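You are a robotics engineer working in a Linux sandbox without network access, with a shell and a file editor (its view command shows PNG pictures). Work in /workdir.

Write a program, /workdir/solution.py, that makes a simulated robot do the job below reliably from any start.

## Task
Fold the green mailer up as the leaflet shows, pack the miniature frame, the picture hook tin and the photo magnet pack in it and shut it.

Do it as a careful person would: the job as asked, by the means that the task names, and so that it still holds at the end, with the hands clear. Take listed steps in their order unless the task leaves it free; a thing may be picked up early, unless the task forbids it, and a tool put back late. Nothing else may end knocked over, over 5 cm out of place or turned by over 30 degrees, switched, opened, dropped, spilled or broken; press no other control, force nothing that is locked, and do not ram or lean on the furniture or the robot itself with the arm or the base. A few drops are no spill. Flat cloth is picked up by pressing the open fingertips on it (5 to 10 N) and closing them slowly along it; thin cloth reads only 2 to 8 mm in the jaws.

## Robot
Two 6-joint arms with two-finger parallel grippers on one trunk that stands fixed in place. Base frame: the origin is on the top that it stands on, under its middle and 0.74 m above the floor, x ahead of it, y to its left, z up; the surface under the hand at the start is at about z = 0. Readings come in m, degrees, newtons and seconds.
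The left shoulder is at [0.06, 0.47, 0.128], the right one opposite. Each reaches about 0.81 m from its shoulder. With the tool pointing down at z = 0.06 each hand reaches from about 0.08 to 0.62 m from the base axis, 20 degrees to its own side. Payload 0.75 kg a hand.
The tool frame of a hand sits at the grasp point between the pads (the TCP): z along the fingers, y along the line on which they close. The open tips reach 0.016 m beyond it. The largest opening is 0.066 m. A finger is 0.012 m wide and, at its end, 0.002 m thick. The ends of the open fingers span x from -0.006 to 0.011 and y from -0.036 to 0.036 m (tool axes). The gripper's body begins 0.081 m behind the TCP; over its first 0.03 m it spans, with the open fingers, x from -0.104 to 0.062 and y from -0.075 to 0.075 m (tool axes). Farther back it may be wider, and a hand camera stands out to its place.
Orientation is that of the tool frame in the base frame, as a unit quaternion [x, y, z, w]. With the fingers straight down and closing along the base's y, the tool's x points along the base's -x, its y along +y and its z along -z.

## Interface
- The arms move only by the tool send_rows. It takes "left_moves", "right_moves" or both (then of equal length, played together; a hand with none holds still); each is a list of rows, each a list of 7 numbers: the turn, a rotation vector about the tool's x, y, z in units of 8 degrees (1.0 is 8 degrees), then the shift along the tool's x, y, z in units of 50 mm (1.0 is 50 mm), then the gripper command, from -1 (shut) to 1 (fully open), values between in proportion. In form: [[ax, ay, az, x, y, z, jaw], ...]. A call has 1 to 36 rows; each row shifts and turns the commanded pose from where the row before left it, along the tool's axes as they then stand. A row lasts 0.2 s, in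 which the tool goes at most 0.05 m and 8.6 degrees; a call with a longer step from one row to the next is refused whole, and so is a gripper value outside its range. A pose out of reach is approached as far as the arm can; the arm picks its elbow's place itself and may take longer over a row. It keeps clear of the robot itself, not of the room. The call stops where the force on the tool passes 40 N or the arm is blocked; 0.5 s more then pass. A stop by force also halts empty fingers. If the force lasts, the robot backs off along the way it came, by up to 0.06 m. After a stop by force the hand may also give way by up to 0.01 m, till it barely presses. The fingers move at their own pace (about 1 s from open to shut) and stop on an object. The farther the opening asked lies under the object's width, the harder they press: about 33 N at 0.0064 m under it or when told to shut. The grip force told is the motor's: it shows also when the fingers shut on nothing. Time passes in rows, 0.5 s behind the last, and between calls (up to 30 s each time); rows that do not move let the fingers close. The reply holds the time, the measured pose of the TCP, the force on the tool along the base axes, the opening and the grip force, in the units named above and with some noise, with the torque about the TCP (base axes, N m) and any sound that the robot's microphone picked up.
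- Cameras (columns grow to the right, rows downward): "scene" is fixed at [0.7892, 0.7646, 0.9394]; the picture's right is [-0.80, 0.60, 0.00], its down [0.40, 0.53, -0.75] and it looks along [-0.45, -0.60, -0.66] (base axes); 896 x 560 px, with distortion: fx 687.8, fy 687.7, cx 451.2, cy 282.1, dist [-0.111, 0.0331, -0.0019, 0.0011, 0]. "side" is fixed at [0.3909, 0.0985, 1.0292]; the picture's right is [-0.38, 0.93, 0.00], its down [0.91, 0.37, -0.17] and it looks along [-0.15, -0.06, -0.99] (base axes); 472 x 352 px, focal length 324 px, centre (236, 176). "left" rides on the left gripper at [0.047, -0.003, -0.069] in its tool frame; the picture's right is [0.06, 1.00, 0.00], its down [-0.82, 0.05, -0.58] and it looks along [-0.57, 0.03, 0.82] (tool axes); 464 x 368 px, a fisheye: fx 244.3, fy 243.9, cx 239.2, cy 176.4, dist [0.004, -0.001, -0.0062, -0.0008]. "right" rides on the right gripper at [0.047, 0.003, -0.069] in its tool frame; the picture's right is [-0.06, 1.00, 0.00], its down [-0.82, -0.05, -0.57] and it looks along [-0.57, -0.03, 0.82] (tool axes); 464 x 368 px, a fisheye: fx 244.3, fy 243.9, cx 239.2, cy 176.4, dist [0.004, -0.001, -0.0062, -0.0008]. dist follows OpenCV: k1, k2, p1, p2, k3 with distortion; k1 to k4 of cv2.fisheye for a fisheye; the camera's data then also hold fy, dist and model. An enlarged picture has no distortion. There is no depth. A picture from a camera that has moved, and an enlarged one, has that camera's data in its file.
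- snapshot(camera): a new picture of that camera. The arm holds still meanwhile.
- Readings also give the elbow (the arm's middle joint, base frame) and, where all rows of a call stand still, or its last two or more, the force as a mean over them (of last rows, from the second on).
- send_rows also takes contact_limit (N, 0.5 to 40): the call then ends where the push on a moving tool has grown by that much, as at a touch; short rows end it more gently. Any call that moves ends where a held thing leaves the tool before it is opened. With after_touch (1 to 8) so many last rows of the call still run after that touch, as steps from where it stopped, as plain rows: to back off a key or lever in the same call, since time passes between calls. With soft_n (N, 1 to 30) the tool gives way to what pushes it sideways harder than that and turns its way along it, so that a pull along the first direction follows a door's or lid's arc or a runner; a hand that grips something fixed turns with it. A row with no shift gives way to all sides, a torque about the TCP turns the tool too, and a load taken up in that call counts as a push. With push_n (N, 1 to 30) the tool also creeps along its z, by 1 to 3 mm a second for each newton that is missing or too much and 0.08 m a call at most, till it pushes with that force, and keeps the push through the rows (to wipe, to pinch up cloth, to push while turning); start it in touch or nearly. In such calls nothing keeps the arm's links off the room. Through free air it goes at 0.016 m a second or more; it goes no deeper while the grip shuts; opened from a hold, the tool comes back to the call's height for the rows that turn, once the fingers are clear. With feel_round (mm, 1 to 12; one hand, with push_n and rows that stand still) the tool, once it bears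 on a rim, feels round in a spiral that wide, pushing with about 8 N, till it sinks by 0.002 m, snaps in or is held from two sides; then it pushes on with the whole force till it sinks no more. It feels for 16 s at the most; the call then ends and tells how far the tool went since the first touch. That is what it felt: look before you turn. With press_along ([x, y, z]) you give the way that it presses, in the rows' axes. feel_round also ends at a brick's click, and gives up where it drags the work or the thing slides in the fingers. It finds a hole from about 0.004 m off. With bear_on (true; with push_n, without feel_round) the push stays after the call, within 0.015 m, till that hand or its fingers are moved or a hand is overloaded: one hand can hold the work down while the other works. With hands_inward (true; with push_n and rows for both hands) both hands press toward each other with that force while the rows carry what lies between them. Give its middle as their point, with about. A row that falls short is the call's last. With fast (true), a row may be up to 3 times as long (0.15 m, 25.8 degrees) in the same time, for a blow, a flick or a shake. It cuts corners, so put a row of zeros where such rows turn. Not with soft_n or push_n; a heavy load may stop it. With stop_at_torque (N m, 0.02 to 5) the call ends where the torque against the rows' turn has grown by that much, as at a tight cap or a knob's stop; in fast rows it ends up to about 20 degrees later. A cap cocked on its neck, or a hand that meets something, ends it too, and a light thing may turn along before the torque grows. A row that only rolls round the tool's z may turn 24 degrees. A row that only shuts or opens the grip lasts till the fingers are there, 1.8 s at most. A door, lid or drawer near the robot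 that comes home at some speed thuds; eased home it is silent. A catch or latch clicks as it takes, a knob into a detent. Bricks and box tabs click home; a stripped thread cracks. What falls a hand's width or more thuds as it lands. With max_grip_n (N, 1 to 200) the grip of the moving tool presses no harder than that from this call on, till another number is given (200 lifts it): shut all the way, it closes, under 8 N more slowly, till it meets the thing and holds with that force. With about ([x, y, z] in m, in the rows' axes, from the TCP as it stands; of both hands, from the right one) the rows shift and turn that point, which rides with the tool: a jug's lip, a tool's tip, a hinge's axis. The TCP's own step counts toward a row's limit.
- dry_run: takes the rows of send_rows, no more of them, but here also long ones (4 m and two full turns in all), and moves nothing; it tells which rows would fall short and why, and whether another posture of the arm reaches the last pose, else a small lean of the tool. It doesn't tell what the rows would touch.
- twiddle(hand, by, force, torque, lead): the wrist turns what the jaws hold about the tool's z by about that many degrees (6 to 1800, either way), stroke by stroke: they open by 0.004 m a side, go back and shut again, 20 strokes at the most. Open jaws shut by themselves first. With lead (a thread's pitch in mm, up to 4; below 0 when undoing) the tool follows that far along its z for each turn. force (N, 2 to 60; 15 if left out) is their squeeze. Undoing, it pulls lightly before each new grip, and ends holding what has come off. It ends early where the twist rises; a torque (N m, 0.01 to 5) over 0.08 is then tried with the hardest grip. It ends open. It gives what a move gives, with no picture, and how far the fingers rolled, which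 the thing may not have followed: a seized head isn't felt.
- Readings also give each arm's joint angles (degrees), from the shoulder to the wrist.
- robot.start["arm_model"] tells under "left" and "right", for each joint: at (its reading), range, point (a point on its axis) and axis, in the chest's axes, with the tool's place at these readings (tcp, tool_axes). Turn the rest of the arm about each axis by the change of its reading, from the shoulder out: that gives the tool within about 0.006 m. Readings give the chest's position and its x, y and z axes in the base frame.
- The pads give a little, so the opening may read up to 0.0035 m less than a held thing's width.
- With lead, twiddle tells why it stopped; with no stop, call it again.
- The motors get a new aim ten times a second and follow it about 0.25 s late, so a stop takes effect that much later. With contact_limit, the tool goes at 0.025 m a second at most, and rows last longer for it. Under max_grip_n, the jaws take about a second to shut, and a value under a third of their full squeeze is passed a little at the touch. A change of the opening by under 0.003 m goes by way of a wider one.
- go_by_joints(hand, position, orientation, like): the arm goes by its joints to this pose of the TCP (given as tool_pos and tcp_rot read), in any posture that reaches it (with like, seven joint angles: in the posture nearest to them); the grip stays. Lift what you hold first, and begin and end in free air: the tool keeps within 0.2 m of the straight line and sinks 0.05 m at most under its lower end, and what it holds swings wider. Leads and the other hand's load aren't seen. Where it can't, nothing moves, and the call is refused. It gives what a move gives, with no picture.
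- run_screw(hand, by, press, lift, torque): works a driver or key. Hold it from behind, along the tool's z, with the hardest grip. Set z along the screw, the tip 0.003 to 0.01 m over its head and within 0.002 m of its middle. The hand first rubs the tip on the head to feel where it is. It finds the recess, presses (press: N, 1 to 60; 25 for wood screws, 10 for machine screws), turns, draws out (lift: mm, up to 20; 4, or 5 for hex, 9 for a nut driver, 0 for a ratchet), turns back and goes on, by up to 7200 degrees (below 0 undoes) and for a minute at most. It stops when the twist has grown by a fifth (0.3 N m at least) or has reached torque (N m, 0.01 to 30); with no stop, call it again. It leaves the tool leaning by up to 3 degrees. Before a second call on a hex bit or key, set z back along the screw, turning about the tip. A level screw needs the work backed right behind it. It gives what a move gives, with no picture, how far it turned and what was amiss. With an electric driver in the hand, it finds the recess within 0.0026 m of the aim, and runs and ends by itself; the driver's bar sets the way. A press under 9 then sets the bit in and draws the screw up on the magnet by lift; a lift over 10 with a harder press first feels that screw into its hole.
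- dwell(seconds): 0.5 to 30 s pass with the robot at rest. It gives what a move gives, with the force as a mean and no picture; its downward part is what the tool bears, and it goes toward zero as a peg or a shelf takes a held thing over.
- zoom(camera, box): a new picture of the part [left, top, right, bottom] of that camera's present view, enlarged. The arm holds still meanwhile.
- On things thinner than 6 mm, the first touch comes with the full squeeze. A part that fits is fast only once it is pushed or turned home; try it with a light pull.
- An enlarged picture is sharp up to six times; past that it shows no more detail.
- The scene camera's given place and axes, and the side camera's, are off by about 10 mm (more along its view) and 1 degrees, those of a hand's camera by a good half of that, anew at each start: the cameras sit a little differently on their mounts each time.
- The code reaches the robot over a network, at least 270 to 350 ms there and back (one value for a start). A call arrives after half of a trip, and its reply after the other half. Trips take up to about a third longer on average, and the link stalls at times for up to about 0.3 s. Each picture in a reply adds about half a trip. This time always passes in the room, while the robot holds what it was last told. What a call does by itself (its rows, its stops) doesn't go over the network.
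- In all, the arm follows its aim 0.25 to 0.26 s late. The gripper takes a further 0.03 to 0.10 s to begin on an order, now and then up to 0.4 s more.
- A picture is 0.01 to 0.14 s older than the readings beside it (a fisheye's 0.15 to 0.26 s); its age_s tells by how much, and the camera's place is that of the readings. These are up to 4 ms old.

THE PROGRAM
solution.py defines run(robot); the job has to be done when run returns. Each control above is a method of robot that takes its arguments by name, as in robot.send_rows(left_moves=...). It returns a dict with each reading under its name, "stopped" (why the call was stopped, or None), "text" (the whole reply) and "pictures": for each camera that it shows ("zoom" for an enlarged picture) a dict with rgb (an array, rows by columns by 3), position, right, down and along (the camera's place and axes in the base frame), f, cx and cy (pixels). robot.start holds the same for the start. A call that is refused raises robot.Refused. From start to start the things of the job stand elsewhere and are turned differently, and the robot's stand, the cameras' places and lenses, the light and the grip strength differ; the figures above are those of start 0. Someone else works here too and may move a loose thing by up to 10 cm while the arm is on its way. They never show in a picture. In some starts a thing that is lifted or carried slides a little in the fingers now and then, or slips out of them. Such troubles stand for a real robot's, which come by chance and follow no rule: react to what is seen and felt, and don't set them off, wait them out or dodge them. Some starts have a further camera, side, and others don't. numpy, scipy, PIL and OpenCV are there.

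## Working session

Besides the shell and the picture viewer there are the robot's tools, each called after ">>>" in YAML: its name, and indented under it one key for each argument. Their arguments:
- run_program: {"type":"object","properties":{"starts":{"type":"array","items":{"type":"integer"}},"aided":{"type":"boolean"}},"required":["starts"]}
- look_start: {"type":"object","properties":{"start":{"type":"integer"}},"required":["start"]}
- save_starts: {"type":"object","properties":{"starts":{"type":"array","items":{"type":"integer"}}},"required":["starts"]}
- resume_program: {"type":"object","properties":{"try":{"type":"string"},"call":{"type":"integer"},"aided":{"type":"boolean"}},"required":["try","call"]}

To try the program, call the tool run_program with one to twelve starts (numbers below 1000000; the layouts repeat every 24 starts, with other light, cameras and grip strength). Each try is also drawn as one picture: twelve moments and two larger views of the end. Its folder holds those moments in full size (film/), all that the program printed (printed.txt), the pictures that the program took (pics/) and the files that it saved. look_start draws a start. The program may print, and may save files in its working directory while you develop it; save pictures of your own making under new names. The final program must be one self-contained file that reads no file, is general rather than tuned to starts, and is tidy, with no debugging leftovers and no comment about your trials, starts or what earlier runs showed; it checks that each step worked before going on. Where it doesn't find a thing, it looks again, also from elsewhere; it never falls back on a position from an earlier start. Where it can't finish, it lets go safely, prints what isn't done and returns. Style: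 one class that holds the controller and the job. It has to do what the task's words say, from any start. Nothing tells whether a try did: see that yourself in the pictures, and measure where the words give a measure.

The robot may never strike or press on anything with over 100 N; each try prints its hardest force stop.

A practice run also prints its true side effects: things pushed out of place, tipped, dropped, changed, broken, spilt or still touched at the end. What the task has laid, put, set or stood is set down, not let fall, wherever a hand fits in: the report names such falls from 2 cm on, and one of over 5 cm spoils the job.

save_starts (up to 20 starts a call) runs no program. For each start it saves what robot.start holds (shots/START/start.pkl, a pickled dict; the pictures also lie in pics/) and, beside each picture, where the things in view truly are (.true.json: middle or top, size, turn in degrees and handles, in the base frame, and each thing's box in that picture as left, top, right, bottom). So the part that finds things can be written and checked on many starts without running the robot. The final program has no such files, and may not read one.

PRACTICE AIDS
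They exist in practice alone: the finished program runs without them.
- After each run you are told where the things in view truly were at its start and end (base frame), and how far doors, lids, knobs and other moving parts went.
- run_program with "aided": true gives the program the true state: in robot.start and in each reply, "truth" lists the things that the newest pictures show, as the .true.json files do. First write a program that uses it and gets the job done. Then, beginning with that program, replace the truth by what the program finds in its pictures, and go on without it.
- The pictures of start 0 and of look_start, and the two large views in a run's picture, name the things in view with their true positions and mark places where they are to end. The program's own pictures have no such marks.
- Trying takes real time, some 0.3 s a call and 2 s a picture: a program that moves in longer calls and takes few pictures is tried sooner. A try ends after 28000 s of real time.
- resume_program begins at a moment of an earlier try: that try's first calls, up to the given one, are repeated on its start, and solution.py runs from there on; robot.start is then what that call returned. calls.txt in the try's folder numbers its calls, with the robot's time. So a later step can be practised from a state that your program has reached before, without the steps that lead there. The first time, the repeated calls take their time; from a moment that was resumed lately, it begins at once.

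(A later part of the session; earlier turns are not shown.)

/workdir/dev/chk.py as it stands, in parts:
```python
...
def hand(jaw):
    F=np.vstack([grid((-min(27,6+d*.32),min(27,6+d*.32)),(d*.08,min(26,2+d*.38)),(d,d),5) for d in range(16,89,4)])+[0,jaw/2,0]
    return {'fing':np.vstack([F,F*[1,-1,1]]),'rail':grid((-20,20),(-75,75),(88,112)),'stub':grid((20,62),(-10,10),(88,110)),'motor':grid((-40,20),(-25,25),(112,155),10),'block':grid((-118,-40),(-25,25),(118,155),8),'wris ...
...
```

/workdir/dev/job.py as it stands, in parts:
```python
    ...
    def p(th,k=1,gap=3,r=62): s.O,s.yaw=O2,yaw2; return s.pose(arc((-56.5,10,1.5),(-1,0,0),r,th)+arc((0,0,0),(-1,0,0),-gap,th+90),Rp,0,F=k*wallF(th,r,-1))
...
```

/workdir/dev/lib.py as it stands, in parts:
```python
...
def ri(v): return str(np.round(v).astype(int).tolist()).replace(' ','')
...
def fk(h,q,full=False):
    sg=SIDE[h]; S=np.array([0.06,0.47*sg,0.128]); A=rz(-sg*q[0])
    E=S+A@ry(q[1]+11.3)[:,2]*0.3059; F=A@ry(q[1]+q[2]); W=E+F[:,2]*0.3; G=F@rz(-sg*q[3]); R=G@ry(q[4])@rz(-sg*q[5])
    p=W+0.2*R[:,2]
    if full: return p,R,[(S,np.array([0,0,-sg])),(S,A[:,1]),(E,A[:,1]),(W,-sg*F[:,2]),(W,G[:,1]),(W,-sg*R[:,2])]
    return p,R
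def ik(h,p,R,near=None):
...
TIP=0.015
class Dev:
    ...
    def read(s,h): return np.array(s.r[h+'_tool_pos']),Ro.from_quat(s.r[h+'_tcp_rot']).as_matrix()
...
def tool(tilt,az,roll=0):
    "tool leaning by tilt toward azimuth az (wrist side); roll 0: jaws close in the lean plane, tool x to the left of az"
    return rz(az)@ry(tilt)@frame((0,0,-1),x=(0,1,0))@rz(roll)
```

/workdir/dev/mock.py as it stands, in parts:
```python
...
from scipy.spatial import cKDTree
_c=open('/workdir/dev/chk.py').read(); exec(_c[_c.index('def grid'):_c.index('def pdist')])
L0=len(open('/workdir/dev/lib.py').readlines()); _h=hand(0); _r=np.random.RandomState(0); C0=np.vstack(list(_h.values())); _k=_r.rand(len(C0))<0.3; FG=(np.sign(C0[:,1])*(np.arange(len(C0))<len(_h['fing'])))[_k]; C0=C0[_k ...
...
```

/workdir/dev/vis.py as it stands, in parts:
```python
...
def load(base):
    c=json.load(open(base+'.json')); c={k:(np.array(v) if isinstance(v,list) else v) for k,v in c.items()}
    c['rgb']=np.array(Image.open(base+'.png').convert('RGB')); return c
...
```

View /workdir/runs/068_start2/film.png

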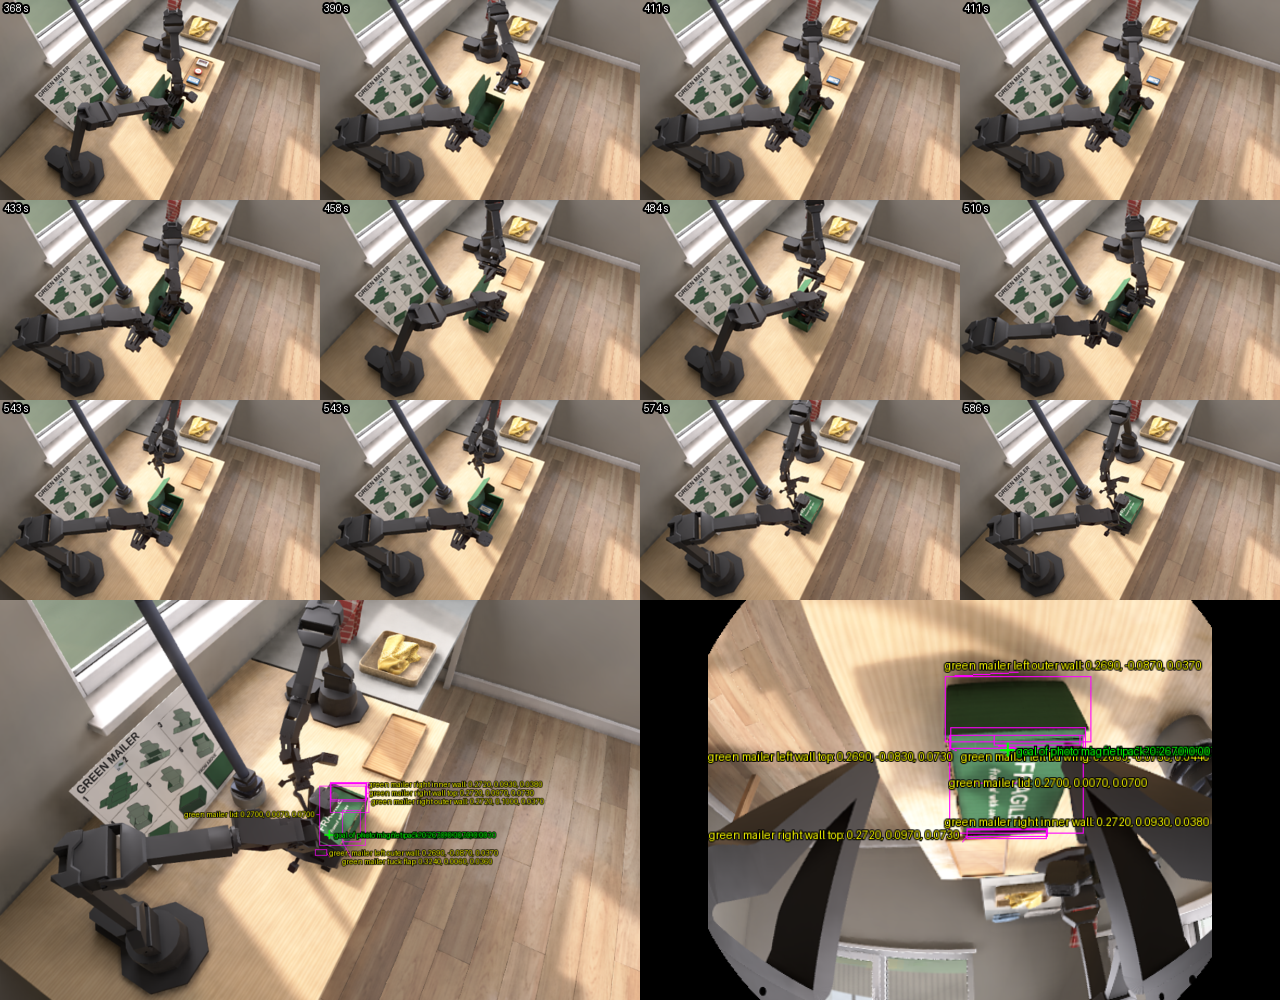

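```bash
cd /workdir
cp dev/job.py dev/job2.py; cat dev/vis.py dev/pnp.py dev/kin.py; cat dev/chk.py; python3 - <<'E'
import pickle,numpy as np
for st in range(24):
    s=pickle.load(open(f'/workdir/shots/{st}/start.pkl','rb')); p=s['pictures']['scene']
    print(st,np.round(p['position'],2),np.round(p['along'],2),round(p['f']),p['rgb'].shape[:2],list(s['pictures']),np.round(s['left_tool_pos'],2),np.round(s['right_tool_pos'],2),round(s['pictures']['left']['f']))
print({k:v for k,v in s['pictures']['left'].items() if k!='rgb'}); print({k:v for k,v in p.items() if k!='rgb'}); print(list(s))
E
```

```text
import json,numpy as np,cv2
from PIL import Image
def load(base):
    c=json.load(open(base+'.json')); c={k:(np.array(v) if isinstance(v,list) else v) for k,v in c.items()}
    c['rgb']=np.array(Image.open(base+'.png').convert('RGB')); return c
def project(c,P):
    P=np.asarray(P,float); d=P-c['position']
    x=d@c['right'];y=d@c['down'];z=d@c['along']
    fy=c.get('fy',c['f']); m=c.get('model')
    if m=='fisheye':
        r=np.hypot(x,y)+1e-12; th=np.arctan2(r,z); k=c['dist']
        t=th*(1+k[0]*th**2+k[1]*th**4+k[2]*th**6+k[3]*th**8); a=x/r*t;b=y/r*t
    else:
        a=x/z;b=y/z
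        if m=='radial':
            k1,k2,p1,p2,k3=c['dist']; r2=a*a+b*b; s=1+k1*r2+k2*r2**2+k3*r2**3
            a,b=a*s+2*p1*a*b+p2*(r2+2*a*a), b*s+p1*(r2+2*b*b)+2*p2*a*b
    return np.stack([c['f']*a+c['cx'],fy*b+c['cy']],-1)
def rect(c,org,yaw,xr,yr,res,z=0.003):
    xs=np.arange(xr[0],xr[1],res);ys=np.arange(yr[0],yr[1],res)
    X,Y=np.meshgrid(xs,ys,indexing='ij'); a=np.radians(yaw)
    P=np.stack([org[0]+X*np.cos(a)-Y*np.sin(a),org[1]+X*np.sin(a)+Y*np.cos(a),X*0+z],-1)
    uv=project(c,P).astype(np.float32)-0.5
    return cv2.remap(c['rgb'],uv[...,0],uv[...,1],cv2.INTER_CUBIC)
import os,sys; os.chdir('/tmp'); sys.path.insert(0,'/workdir/dev')
exec(open('/workdir/dev/lib0.py').read())
from vis import project
from scipy.optimize import least_squares
from scipy.ndimage import map_coordinates
np.set_printoptions(precision=1,suppress=True,linewidth=200)
HALF=[(-300,0),(-300,58),(-298.5,65.5),(-294,72),(-287.5,76.5),(-280,78),(-236,78),(-236,83),(-229,83),(-206.3,145.5),(-175,145.5),(-155.6,129),(-143,116),(-136,105.5),(-130.5,92),(-127,91.6),(-124.4,92),(-122.5,119),(-108.5,143.8),(-63,143.8),(-59,140),(-57.5,140),(-57.5,166.5),(-54,166.5),(-51,242.5),
 (51,242.5),(54,166.5),(57.5,166.5),(57.5,140),(59,140),(63,143.8),(109.5,143.8),(123.5,119),(125.5,92),(127.5,91.6),(127.5,11),(121,9),(116.5,0)]
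OUT=np.array(HALF+[(x,-y) for x,y in HALF[::-1][1:-1]])
SLOTS=[np.array([(x-12,y-2.5),(x+12,y-2.5),(x+12,y+2.5),(x-12,y+2.5)]) for x in(-29.5,29.5) for y in(-87.7,87.7)]
def samples(step=4):
    P=[];N=[]
    for poly in[OUT]+SLOTS:
        for a,b in zip(poly,np.roll(poly,-1,0)):
            L=np.linalg.norm(b-a)
            if L<6: continue
            t=(b-a)/L
            for u in np.linspace(2.5,L-2.5,max(1,int(L/step))): P.append(a+t*u); N.append([-t[1],t[0]])
    P=np.array(P);N=np.array(N)
    return np.c_[P,np.full(len(P),2.9)]/1000,np.c_[N,np.zeros(len(P))]
SP,SN=samples()
def green(rgb):
    f=cv2.GaussianBlur(rgb.astype(np.float32),(0,0),0.7); return (f[...,1]-f[...,0])/(f[...,1]+f[...,0]+40),f.sum(-1)/3
def moved(c,x):
    R=Ro.from_rotvec(x[:3]).as_matrix(); d=dict(c); d['position']=c['position']+x[3:]
    for k in('right','down','along'): d[k]=R@c[k]
    return d
def fit(c,P,N,x0=np.zeros(6),ranges=(30,20,10,5,3,3)):
    g,lum=green(c['rgb']); x=x0.copy(); H,W=g.shape
    for rg in ranges:
        cc=moved(c,x); u=project(cc,P); n=project(cc,P+N*0.001)-u
        t=project(cc,P+np.cross(N,[0,0,1])*0.001)-u; t/=np.linalg.norm(t,axis=1)[:,None]; m=np.c_[-t[:,1],t[:,0]]; m*=np.sign((m*n).sum(1))[:,None]
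        ok=(u[:,0]>3)&(u[:,0]<W-3)&(u[:,1]>3)&(u[:,1]<H-3)&((P-cc['position'])@cc['along']>0.02)
        s=np.arange(-rg-2,rg+2.1,0.5); q=u[:,None]+s[None,:,None]*m[:,None]-0.5
        G=map_coordinates(g,[q[...,1],q[...,0]],order=1,cval=np.nan); 
        D=np.nan_to_num(G[:,:-6]-G[:,6:])*(G[:,:-6]>0.06)*(G[:,6:]<-0.01)
        k=(D*(1-0.5*abs(s[3:-3])/rg)).argmax(1); i=np.arange(len(k)); ok&=D[i,k]>0.1
        w=np.clip(G[:,:-1]-G[:,1:],0,None); sm=(s[1:]+s[:-1])/2; w=np.nan_to_num(w)*(abs(sm[None]-s[3:-3][k][:,None])<2.6); off=(w*sm).sum(1)/(w.sum(1)+1e-9)
        e=(u+off[:,None]*m)[ok]; mm_=m[ok]; Pk=P[ok]
        if ok.sum()<20: return None
        f=lambda x:np.r_[((project(moved(c,x),Pk)-e)*mm_).sum(1),x[:3]/0.08,x[3:]/0.02]
        r=least_squares(f,x,loss='cauchy',f_scale=max(rg/5,0.6),x_scale=[1,1,1,.2,.2,.2]); x=r.x
    res=f(x)[:-6]; cov=np.linalg.inv(r.jac.T@r.jac)*0.25
    return x,int((abs(res)<1).sum()),int(ok.sum()),np.sqrt(np.diag(cov)),Pk,res
if __name__=='__main__':
  OUTD=[]
  for st in(2,4,16):
    Z=pickle.load(open(f'/workdir/runs/011_start{st}/id.pkl','rb')); R=rz(Z['yaw']); P=SP@R.T+Z['O']; N=SN@R.T; ims=[]
    for d in Z['D']:
        if 'pic' not in d: continue
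        c=d['pic']; best=None
        for k in range(5):
            x0=np.zeros(6)
            if k: x0[:3]=np.random.normal(size=3)*0.04
            r=fit(c,P,N,x0)
            if r and(best is None or r[1]>best[1]): best=r
        if best is None or best[1]<70: continue
        x=best[0]; p,Rt=d['m1']; tip=p+Rt[:,2]*0.015; dt=x[3:]+Ro.from_rotvec(x[:3]).apply(tip-c['position'])+c['position']-tip
        OUTD.append(dict(st=st,h=d['h'],x=x,n=best[1],m=d['m1'],cpos=c['position'],F=d['F'],q=d['q'],m0=d['m0'],sd=best[3],Pk=(best[4]-Z['O'])@R,res=best[5]))
        if st==4 and d['j']==0: print(d['h'][0],np.round(ik(d['h'],p,Rt)).astype(int),best[1:3],'rot',np.degrees(x[:3]),'rotT',np.degrees(Rt.T@x[:3]),'tip',dt*1000,'tipT',Rt.T@dt*1000)
        im=c['rgb'][...,::-1].copy()
        for u in project(moved(c,x),P): 
            if abs(u).max()<1000: im[int(np.clip(u[1],0,367)),int(np.clip(u[0],0,463))]=(0,0,255)
        ims.append(im)
    cv2.imwrite(f'/tmp/p{st}.jpg',np.vstack([np.hstack(ims[i:i+12:4]) for i in(0,20)]))
  pickle.dump(OUTD,open('/workdir/dev/pnp.pkl','wb')); print(len(OUTD))
import os,sys; os.chdir('/tmp'); sys.path.insert(0,'/workdir/dev')
exec(open('/workdir/dev/lib0.py').read())
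from scipy.optimize import least_squares
np.set_printoptions(precision=1,suppress=True,linewidth=200)
def ry(a): return Ro.from_euler('y',a,degrees=True).as_matrix()
def fk(h,q,full=False):
    sg=1 if h=='left' else -1; S=np.array([0.06,0.47*sg,0.128]); A=rz(-sg*q[0])
    E=S+A@ry(q[1]+11.3)@[0,0,0.3059]; F=A@ry(q[1]+q[2]); W=E+F@[0,0,0.3]; G=F@rz(-sg*q[3]); R=G@ry(q[4])@rz(-sg*q[5])
    p=W+0.2*R[:,2]
    if full: return p,R,[(S,np.array([0,0,-sg])),(S,A[:,1]),(E,A[:,1]),(W,-sg*F[:,2]),(W,G[:,1]),(W,-sg*R[:,2])],E,W
    return p,R
def grav(h,q):
    p,R,ax,E,W=fk(h,q,True); S=ax[0][0]
    ms=[(1,S+0.65*(E-S),0.8),(2,E+0.6*(W-E),0.75),(5,W+0.08*R[:,2]-0.015*R[:,0],0.85)]
    return np.array([sum(np.cross(c-o,[0,0,-9.81*m])@a for k,c,m in ms if k>=j) for j,(o,a) in enumerate(ax)])
if __name__=='__main__':
  D=pickle.load(open('/workdir/dev/pnp.pkl','rb'))
  for st in(2,4,16):
   for h in('left','right'):
    d=[x for x in D if x['st']==st and x['h']==h and x['n']>100]
    for x in d: x['qq']=ik(h,*x['m']); x['g']=grav(h,x['qq']); x['dir']=np.sign(x['qq']-ik(h,*x['m0']))
    def res(v,mode):
        o=[]
        for x in d:
            p,R=x['m']; dq=v[:6]+(mode>0)*v[12:18]*x['g']+(mode>1)*v[18:24]*x['dir']; p2,R2=fk(h,x['qq']+dq)
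            c=p2+R2@(R.T@(x['cpos']-p)+v[6:9]/1000); Rc=R2@Ro.from_rotvec(np.radians(v[9:12])).as_matrix()@R.T
            Y=rz(v[24]); c=Y@(c-[.27,-.06,0])+[.27,-.06,0]; Rc=Y@Rc
            o.append(np.r_[(c-x['cpos']-x['x'][3:])*1000,np.degrees((Ro.from_matrix(Rc)*Ro.from_rotvec(x['x'][:3]).inv()).as_rotvec())*4])
        return np.array(o)
    for mode in(0,1,2):
        r=least_squares(lambda v:np.r_[res(v,mode).ravel(),v[:6]/3,v[6:9]/8,v[9:12]/0.7,v[12:24]/1.5,v[24]/0.3],np.zeros(25),loss='soft_l1'); v=r.x; e=res(v,mode)
        print(st,h[0],mode,len(d),'med',np.round(np.median(abs(e),0)*1.48,1),'dq',v[:6],'mount',v[6:12],*(('flex',np.round(v[13:18]*10)) if mode else ()),*(('bl',np.round(v[18:24]*10)) if mode>1 else ()))
import os; os.chdir('/tmp')
exec(open('/workdir/dev/lib.py').read())
def grid(x,y,d,n=6):
    g=np.stack(np.meshgrid(*[np.linspace(*r,max(2,int(abs(r[1]-r[0])/n)+1)) for r in(x,y,d)]),-1).reshape(-1,3); return g*[1,1,-1]
def hand(jaw):
    F=np.vstack([grid((-min(27,6+d*.32),min(27,6+d*.32)),(d*.08,min(26,2+d*.38)),(d,d),5) for d in range(16,89,4)])+[0,jaw/2,0]
    return {'fing':np.vstack([F,F*[1,-1,1]]),'rail':grid((-20,20),(-75,75),(88,112)),'stub':grid((20,62),(-10,10),(88,110)),'motor':grid((-40,20),(-25,25),(112,155),10),'block':grid((-118,-40),(-25,25),(118,155),8),'wrist':grid((-35,35),(-35,35),(160,250),14)}
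def pdist(P,pan,name):
    R,t,_=pan[name]; L=(P-t)@R; poly=np.array(TREE[name][3],float); a=poly; b=np.roll(poly,-1,0); e=b-a
    w=L[:,None,:2]-a; u=np.clip((w*e).sum(-1)/(e*e).sum(-1),0,1); d=np.linalg.norm(w-u[...,None]*e,axis=-1).min(1)
    ins=(((a[:,1]>L[:,None,1])!=(b[:,1]>L[:,None,1]))&(L[:,None,0]<a[:,0]+w[...,1]*e[:,0]/(e[:,1]+1e-9))).sum(1)%2==1
    return np.hypot(np.where(ins,0,d),L[:,2]-1.5).min()-1.5
def check(tag,h,p,R,jaw,ang,box=(0.29,-0.10,10),off=(0,0,0),near=None,lim=8):
    p=np.array(p,float)-R@off; pan=panels(ang); O=np.array([*box[:2],0]); Z=rz(box[2]); o=[]
    for k,P in hand(jaw).items():
        P=P@R.T+p; Wp=P@Z.T/1000+O
        for n in pan:
            d=pdist(P,pan,n)
            if d<lim and not(abs(pan[n][2][:,2]-1.5).max()<1): o.append(f'{k}-{n}:{d:.0f}')
        if P[:,2].min()<lim+3: o.append(f'{k}-table:{P[:,2].min():.0f}')
        m=(np.hypot(Wp[:,0],Wp[:,1])*1000-np.where(Wp[:,2]<0.08,45,22)).min()
        if m<20: o.append(f'{k}-mast:{m:.0f}')
    Rw=Z@R; pw=Z@p/1000+O; q=ik(h,pw-Rw[:,2]*TIP,Rw,near); Wc=pw-Rw[:,2]*0.215-[0.06,0.47*SIDE[h],0]
    print(tag,'r%.2f'%np.hypot(*Wc[:2]),'UNREACH' if q is None else ri(q)+(' LIMIT' if (q<LO+3).any() or (q>HI-3).any() else ''),*o)
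    return near if q is None else q
Q0={'left':np.array([28,-9,96,0,94,28.]),'right':np.array([56,40,34,0,107,56.])}
0 [0.79 0.76 0.94] [-0.45 -0.6  -0.66] 688 (560, 896) ['scene', 'right', 'left', 'side'] [0.33 0.33 0.25] [ 0.35 -0.04  0.2 ] 244
1 [1.02 1.16 1.16] [-0.47 -0.66 -0.59] 688 (560, 896) ['scene', 'right', 'left', 'side'] [0.35 0.44 0.28] [0.29 0.01 0.2 ] 244
2 [ 0.52 -0.53  0.97] [-0.27  0.53 -0.81] 563 (560, 896) ['scene', 'right', 'left', 'side'] [0.35 0.46 0.32] [ 0.4  -0.47  0.2 ] 244
3 [ 0.83 -0.89  1.52] [-0.3   0.51 -0.81] 688 (560, 896) ['scene', 'right', 'left', 'side'] [0.31 0.41 0.3 ] [ 0.4  -0.47  0.2 ] 244
4 [0.6  0.47 0.92] [-0.39 -0.44 -0.81] 688 (560, 896) ['scene', 'right', 'left', 'side'] [0.34 0.49 0.24] [ 0.4  -0.47  0.2 ] 244
5 [ 1.07 -0.6   0.88] [-0.66  0.48 -0.57] 688 (560, 896) ['scene', 'right', 'left', 'side'] [0.33 0.47 0.25] [ 0.4  -0.47  0.2 ] 244
6 [ 0.51 -0.63  0.85] [-0.27  0.65 -0.71] 610 (560, 896) ['scene', 'right', 'left', 'side'] [0.38 0.36 0.3 ] [ 0.4  -0.47  0.2 ] 244
7 [0.82 1.04 1.32] [-0.32 -0.61 -0.73] 688 (560, 896) ['scene', 'right', 'left', 'side'] [0.41 0.43 0.27] [0.29 0.01 0.2 ] 244
8 [ 0.48 -0.48  0.95] [-0.27  0.51 -0.81] 587 (560, 896) ['scene', 'right', 'left', 'side'] [0.35 0.46 0.23] [ 0.4  -0.47  0.2 ] 244
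9 [ 0.7  -0.39  0.87] [-0.39  0.47 -0.79] 594 (560, 896) ['scene', 'right', 'left', 'side'] [0.3  0.29 0.32] [ 0.35 -0.04  0.2 ] 244
10 [1.16 1.44 1.34] [-0.46 -0.66 -0.59] 688 (560, 896) ['scene', 'right', 'left', 'side'] [0.25 0.37 0.32] [0.29 0.   0.2 ] 244
11 [ 1.12 -1.57  1.43] [-0.37  0.71 -0.6 ] 688 (560, 896) ['scene', 'right', 'left', 'side'] [0.28 0.22 0.29] [ 0.35 -0.02  0.2 ] 244
12 [ 0.89 -0.82  0.9 ] [-0.45  0.65 -0.61] 688 (560, 896) ['scene', 'right', 'left', 'side'] [0.29 0.33 0.33] [0.29 0.01 0.19] 244
13 [ 0.45 -1.25  1.25] [-0.15  0.73 -0.67] 688 (560, 896) ['scene', 'right', 'left', 'side'] [0.39 0.36 0.29] [ 0.29 -0.02  0.2 ] 244
14 [ 0.72 -0.43  0.7 ] [-0.57  0.49 -0.66] 593 (560, 896) ['scene', 'right', 'left', 'side'] [0.27 0.22 0.33] [ 0.35 -0.03  0.21] 244
15 [0.88 0.66 1.09] [-0.48 -0.45 -0.75] 688 (560, 896) ['scene', 'right', 'left', 'side'] [0.28 0.41 0.28] [0.29 0.01 0.2 ] 244
16 [1.01 0.77 1.34] [-0.5  -0.47 -0.73] 688 (560, 896) ['scene', 'right', 'left', 'side'] [0.29 0.3  0.32] [ 0.4  -0.47  0.2 ] 244
17 [ 0.75 -0.45  0.76] [-0.56  0.49 -0.67] 609 (560, 896) ['scene', 'right', 'left', 'side'] [0.26 0.37 0.3 ] [ 0.4  -0.47  0.2 ] 244
18 [ 0.72 -0.65  0.61] [-0.46  0.67 -0.59] 559 (560, 896) ['scene', 'right', 'left', 'side'] [0.29 0.21 0.29] [ 0.28 -0.08  0.24] 244
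19 [ 0.67 -0.7   1.19] [-0.3   0.54 -0.79] 688 (560, 896) ['scene', 'right', 'left', 'side'] [0.33 0.38 0.27] [ 0.4  -0.47  0.2 ] 244
20 [ 0.2  -0.63  0.9 ] [-0.05  0.63 -0.77] 615 (560, 896) ['scene', 'right', 'left', 'side'] [0.29 0.38 0.26] [ 0.4  -0.47  0.2 ] 244
21 [-0.18 -0.75  0.75] [ 0.41  0.66 -0.63] 612 (560, 896) ['scene', 'right', 'left', 'side'] [0.4  0.47 0.24] [ 0.28 -0.41  0.25] 244
22 [0.71 0.59 0.65] [-0.55 -0.6  -0.58] 688 (560, 896) ['scene', 'right', 'left', 'side'] [0.31 0.43 0.28] [0.29 0.01 0.2 ] 244
23 [ 0.56 -0.59  0.82] [-0.36  0.63 -0.69] 604 (560, 896) ['scene', 'right', 'left', 'side'] [0.31 0.49 0.24] [ 0.4  -0.47  0.2 ] 244
{'position': array([0.2652, 0.4826, 0.311 ]), 'right': array([-0.0607,  0.9982,  0.0026]), 'down': array([0.8248, 0.0487, 0.5632]), 'along': array([ 0.5621,  0.0363, -0.8262]), 'f': 244.3, 'cx': 239.2, 'cy': 176.4, 'fy': 243.9, 'dist': array([ 0.004 , -0.001 , -0.0062, -0.0008]), 'model': 'fisheye', 'age_s': 0.218}
{'position': array([ 0.5641, -0.5944,  0.8207]), 'right': array([0.8644, 0.5027, 0.    ]), 'down': array([ 0.347 , -0.5966, -0.7237]), 'along': array([-0.3638,  0.6256, -0.6902]), 'f': 603.9, 'cx': 451.2, 'cy': 282.1, 'fy': 603.8, 'dist': array([-0.111 ,  0.0331, -0.0019,  0.0011,  0.    ]), 'model': 'radial', 'age_s': 0.043}
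['stopped', 'text', 'time', 'left_tool_pos', 'left_tcp_rot', 'left_force', 'left_torque', 'left_gripper_width', 'left_grasp_force', 'left_joint angles', 'left_elbow', 'right_tool_pos', 'right_tcp_rot', 'right_force', 'right_torque', 'right_gripper_width', 'right_grasp_force', 'right_joint angles', 'right_elbow', 'chest position', 'chest axes', 'pictures', 'arm_model']
```

```bash
cd /workdir; python3 - <<'E'
import pickle,numpy as np,cv2
T=[]
for st in range(24):
    s=pickle.load(open(f'/workdir/shots/{st}/start.pkl','rb')); p=s['pictures']['scene']
    d=np.array([.22,.05,0])-p['position']; u=np.array([p['f']*(d@p['right'])/(d@p['along'])+p['cx'],p['f']*(d@p['down'])/(d@p['along'])+p['cy']]); h=p['f']*.5/np.linalg.norm(d)
    M=np.array([[200/h,0,200-200/h*u[0]],[0,200/h,140-200/h*u[1]]]); im=cv2.warpAffine(p['rgb'][...,::-1],M,(400,280)); cv2.putText(im,str(st),(5,20),0,.7,(0,0,255),2); T.append(im)
cv2.imwrite('/tmp/all.jpg',np.vstack([np.hstack(T[i:i+4]) for i in range(0,24,4)]))
E
```

```text
(no output)
```

View /tmp/all.jpg

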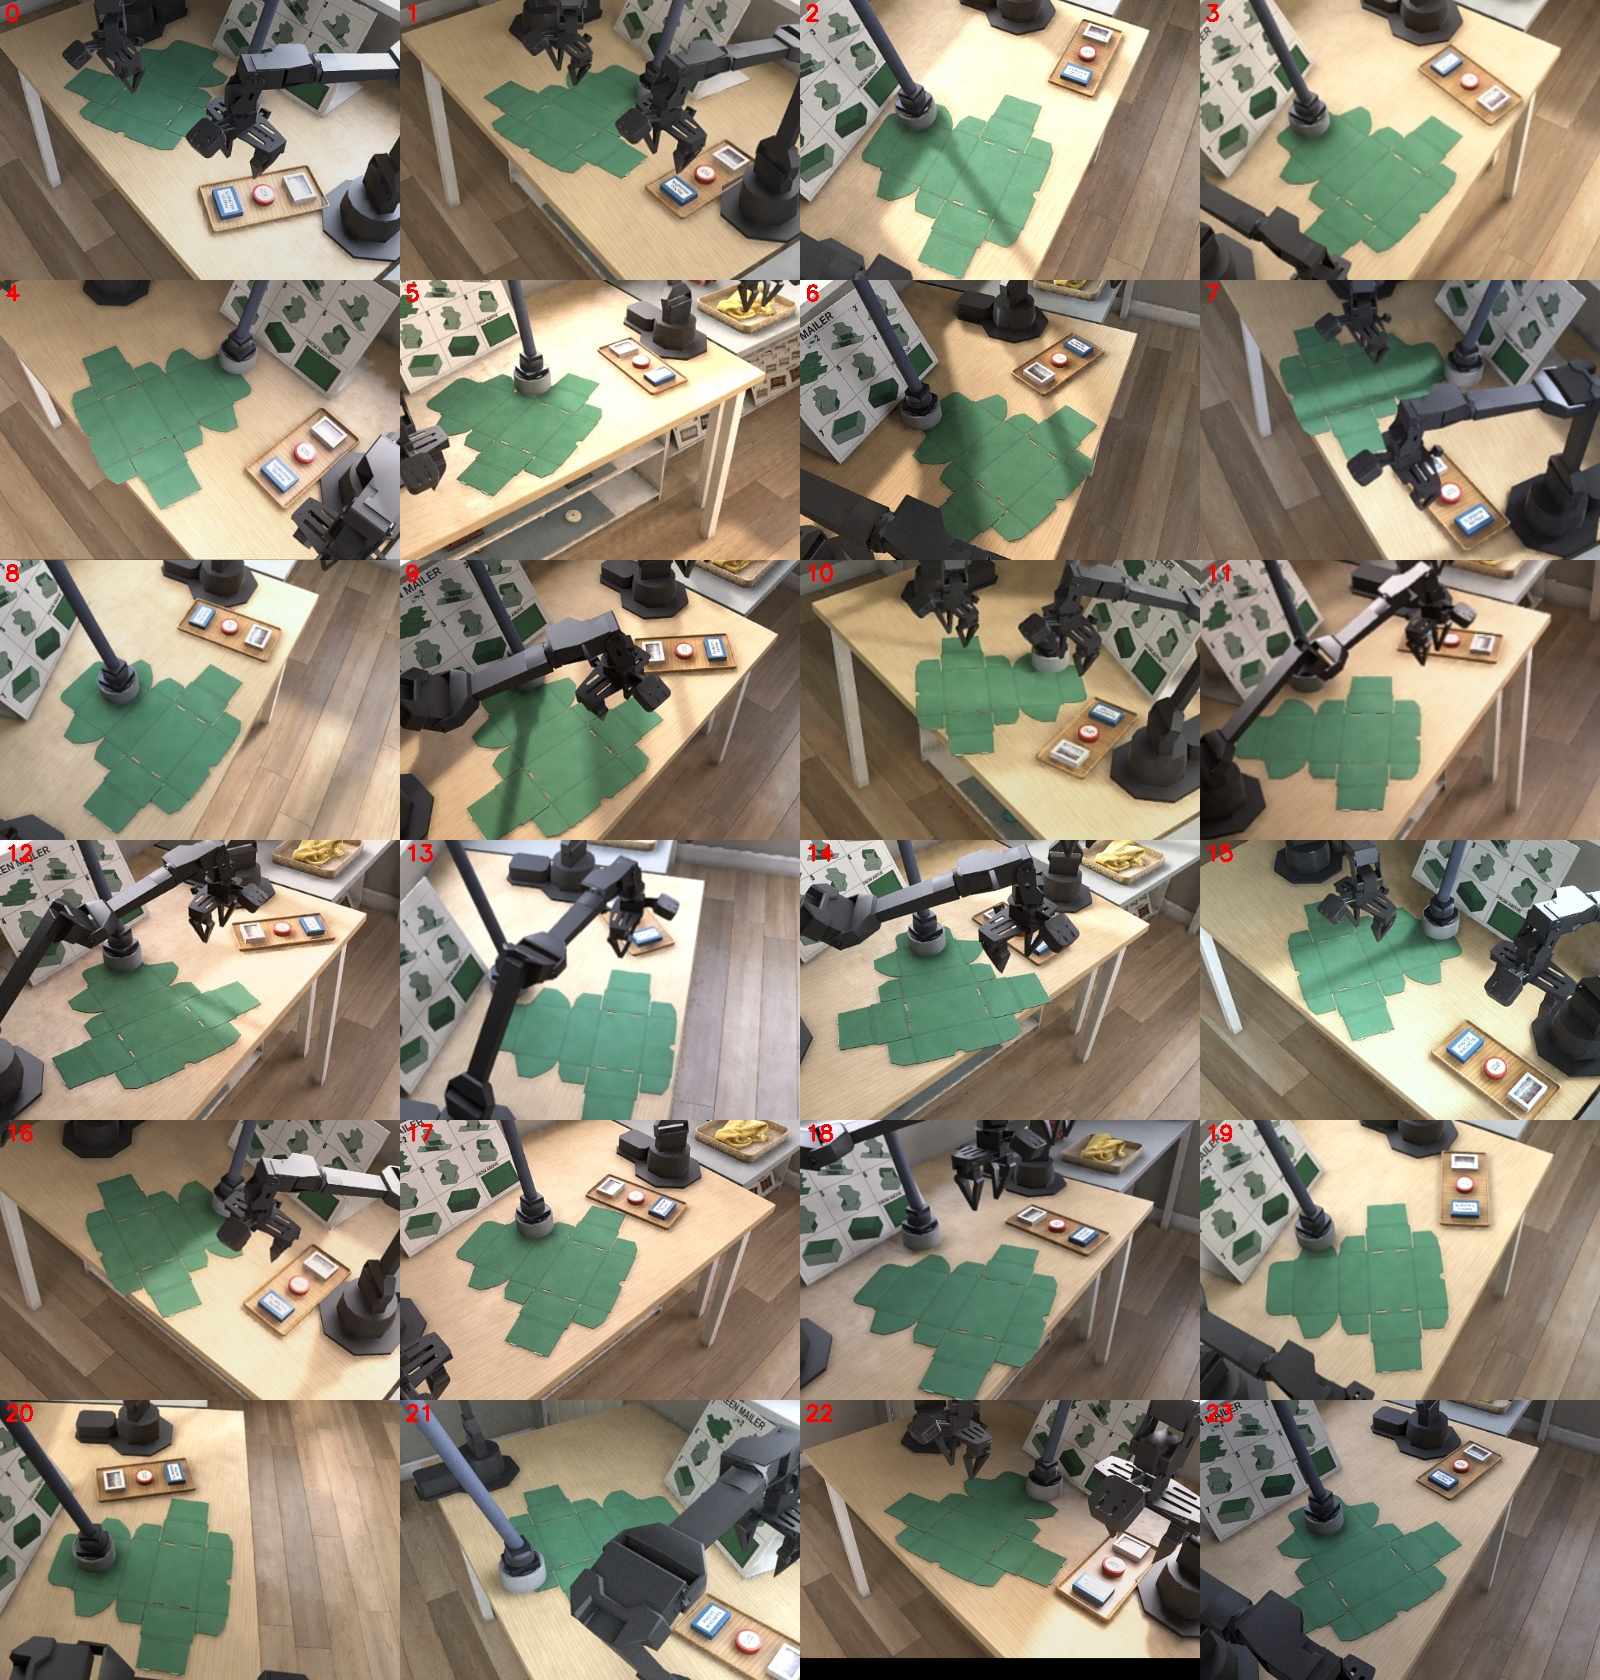

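```bash
cd /workdir; cat > dev/tour.py <<'E'
import os; os.chdir('/tmp')
exec(open('/workdir/dev/lib.py').read())
np.set_printoptions(precision=1,suppress=True,linewidth=200)
_c=open('/workdir/dev/chk.py').read(); exec(_c[_c.index('def grid'):_c.index('def pdist')]); C0=np.vstack(list(hand(66).values()))[::5]
def segd(P,a,b): u=np.clip((P-a)@(b-a)/((b-a)@(b-a)),0,1); return np.linalg.norm(P-a-u[:,None]*(b-a),axis=1).min()
h='left'; rs=np.random.RandomState(0); D=np.pi/180
def J(q,pt,mount):
    p,R,ax=fk(h,q,True); j=np.zeros((6,15))
    for i,(o,a) in enumerate(ax): j[:3,i]=np.cross(a,pt-o)*1000*D; j[3:,i]=a
    if mount: j[:3,6:9]=R; j[3:,9:12]=R
    j[:2,12:14]=-np.eye(2); j[:3,14]=-np.cross([0,0,1],pt-[.25,-.06,0])*1000*D; j[5,14]=-1
    return j
def flip(q): return (q*[1,1,1,1,-1,1]+[0,0,0,180,0,180]+180)%360-180
W=[]
for p,R,f in[((.21,.01,0),tool(10,90,0),0),((.2,-.03,.04),tool(45,90,180),1),((.33,-.02,.03),tool(55,90,90),1),((.23,-.02,.03),tool(70,90,90),1),((.29,.12,0),tool(10,90,0),0),((.29,-.03,.02),tool(5,90,0),0),((.27,0,.02),tool(12,0,-90),0),((.42,.18,0),tool(10,0,180),0),((.33,.0,.1),tool(25,50,-130),0),((.23,.07,.13),tool(73,90,90),1),((.29,.24,.01),tool(30,90,0),0)]:
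    p=np.array(p); q=ik(h,p-R[:,2]*TIP,R); q=flip(q) if f else q; W.append(J(q,p,0)[:3])
cand=[]
while len(cand)<1500:
    p=np.array([rs.uniform(.16,.38),rs.uniform(-.02,.2),rs.uniform(.06,.2)]).round(2); t,az,ro=rs.choice([0,15,30,45,60]),rs.randint(-6,6)*30,rs.randint(-6,6)*30; R=tool(t,az,ro)
    q=ik(h,p-R[:,2]*TIP,R)
    if q is None: continue
    r=np.hypot(*(p-.215*R[:,2]-[.06,.47,0])[:2]); C=C0@R.T+p*1000; ax=fk(h,q,True)[2]
    if not .22<r<.54 or (q<LO+12).any() or (q>HI-12).any() or not 22<q[4]<105 or abs(q[3])>95 or abs(q[5])>140 or C[:,2].min()<55 or C[:,1].min()<-45 or np.hypot(C[:,0],C[:,1]).min()<85 or segd(C[C0[:,0]<-60],ax[2][0]*1000,ax[3][0]*1000)<85: continue
    c=p+R@[.047,0,-.084]; v=R@[-.57,0,.82]
    if v[2]>-.5: continue
    g=c+v*c[2]/-v[2]
    if np.hypot(g[0]-.23,g[1]+.03)>.11: continue
    d=np.linalg.norm(g-c); j=J(q,c,1); S=np.diag([.7**2]*3+[.15**2]*3)*max(1,d/.22)**2; cand.append((j.T@np.linalg.inv(S)@j,p,t,az,ro,q))
P0=np.diag(1/np.array([2.]*6+[6]*3+[.5]*3+[3,3,.3])**2)
cost=lambda H:(lambda C:np.sqrt(np.mean([np.trace(w@C@w.T) for w in W])))(np.linalg.inv(H))
for n in(5,6,8,10):
    S=list(rs.choice(len(cand),n))
    for it in range(2):
        for i in range(n):
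            H=P0+sum(cand[k][0] for j,k in enumerate(S) if j!=i); S[i]=int(np.argmin([cost(H+c[0]) for c in cand]))
    H=P0+sum(cand[k][0] for k in S); C=np.linalg.inv(H); print(n,round(cost(H),2),[round(np.sqrt(np.trace(w@C@w.T)),1) for w in W]); Hf=H.copy(); Hf[6:9,6:9]+=np.eye(3)/.5**2; print('  with fingers',round(cost(Hf),2))
    if n in(6,8):
        for k in sorted(S,key=lambda k:cand[k][5][5]): print('   ',ri(cand[k][1]*1000),*cand[k][2:5],ri(cand[k][5]))
E
time python3 dev/tour.py
```

```text
5 0.77 [np.float64(0.7), np.float64(0.8), np.float64(0.8), np.float64(0.8), np.float64(0.7), np.float64(0.8), np.float64(0.8), np.float64(0.8), np.float64(0.8), np.float64(0.8), np.float64(0.8)]
  with fingers 0.74
6 0.71 [np.float64(0.6), np.float64(0.8), np.float64(0.8), np.float64(0.7), np.float64(0.6), np.float64(0.7), np.float64(0.7), np.float64(0.7), np.float64(0.7), np.float64(0.7), np.float64(0.8)]
  with fingers 0.69
    [360,120,70] 30 0 30 [41,41,60,19,102,-79]
    [260,70,110] 60 150 -90 [83,6,127,-89,44,-58]
    [260,120,80] 30 -180 -180 [75,8,112,-35,57,4]
    [230,-10,70] 30 120 30 [73,16,103,-12,33,82]
    [300,30,80] 60 30 -120 [41,44,68,55,94,91]
    [350,40,90] 60 60 -150 [35,32,89,66,71,125]
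8 0.61 [np.float64(0.6), np.float64(0.6), np.float64(0.6), np.float64(0.6), np.float64(0.5), np.float64(0.6), np.float64(0.6), np.float64(0.6), np.float64(0.6), np.float64(0.6), np.float64(0.7)]
  with fingers 0.59
    [250,30,70] 45 150 -60 [81,14,114,-62,38,-113]
    [320,30,70] 15 30 90 [53,35,67,15,80,-100]
    [260,70,110] 60 150 -90 [83,6,127,-89,44,-58]
    [330,140,90] 60 30 -30 [29,36,81,49,100,-10]
    [260,120,80] 30 -180 -180 [75,8,112,-35,57,4]
    [230,-10,70] 30 120 30 [73,16,103,-12,33,82]
    [300,30,80] 60 30 -120 [41,44,68,55,94,91]
    [350,40,90] 60 60 -150 [35,32,89,66,71,125]
10 0.54 [np.float64(0.5), np.float64(0.6), np.float64(0.6), np.float64(0.5), np.float64(0.5), np.float64(0.6), np.float64(0.5), np.float64(0.5), np.float64(0.5), np.float64(0.6), np.float64(0.6)]
  with fingers 0.53
real	0m8.979s
user	0m8.999s
sys	0m0.076s
```

```bash
cd /workdir; python3 - <<'E'
import pickle,numpy as np,cv2,json,glob
T=[]
for st in(0,1,5,7,10,11,13,14,15,18,21,22):
    s=pickle.load(open(f'/workdir/shots/{st}/start.pkl','rb')); im=s['pictures']['right']['rgb'][...,::-1].copy(); cv2.putText(im,str(st),(5,20),0,.7,(0,0,255),2); T.append(im)
cv2.imwrite('/tmp/all.jpg',np.vstack([np.hstack(T[i:i+4]) for i in range(0,12,4)]))
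print(sorted(glob.glob('runs/068_start2/pics/*'))[:4]); f=sorted(glob.glob('runs/068_start2/pics/*.json'))[-1]; print(f,open(f).read()[:900])
print(cv2.imread(sorted(glob.glob('runs/068_start2/pics/*.png'))[-1]).shape)
print([t for t in json.load(open('shots/2/pics/000_scene.true.json'))['things'] if 'mailer' in t['name']][:4])
E
```

```text
['runs/068_start2/pics/339_zoom.json', 'runs/068_start2/pics/339_zoom.png', 'runs/068_start2/pics/343_zoom.json', 'runs/068_start2/pics/343_zoom.png']
runs/068_start2/pics/360_zoom.json {"position": [0.5194, -0.5293, 0.9706], "right": [0.8909, 0.4543, 0.0], "down": [0.3665, -0.7188, -0.5908], "along": [-0.2684, 0.5263, -0.8068], "f": 2971.2, "cx": 361.3, "cy": 133.0, "age_s": 0.094}
(563, 896, 3)
[{'name': 'green mailer', 'centre': [0.241, -0.077, 0.002], 'size': [0.186, 0.113, 0.003], 'yaw': 94.0, 'tilt': 0, 'foot_top_z': [0.0, 0.003], 'box': [384, 302, 478, 401]}, {'name': 'green mailer inside', 'top': [0.237, -0.077, 0.003], 'size': [0.142, 0.086], 'yaw': 94.0}, {'name': 'green mailer left inner wall', 'centre': [0.257, -0.282, 0.002], 'handles': [[0.259, -0.31, 0.002]], 'moves': 'turns', 'axis': [-1.0, -0.08, 0.0], 'pivot': [0.254, -0.248, 0.002], 'now': 0.0, 'shut_open': [90.0, 0.0], 'box': [350, 415, 422, 473]}, {'name': 'green mailer left wall top', 'centre': [0.254, -0.244, 0.002], 'moves': 'turns', 'axis': [-1.0, -0.08, 0.0], 'pivot': [0.253, -0.241, 0.002], 'now': 0.0, 'shut_open': [90.0, 0.0], 'box': [366, 412, 422, 437]}]
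```

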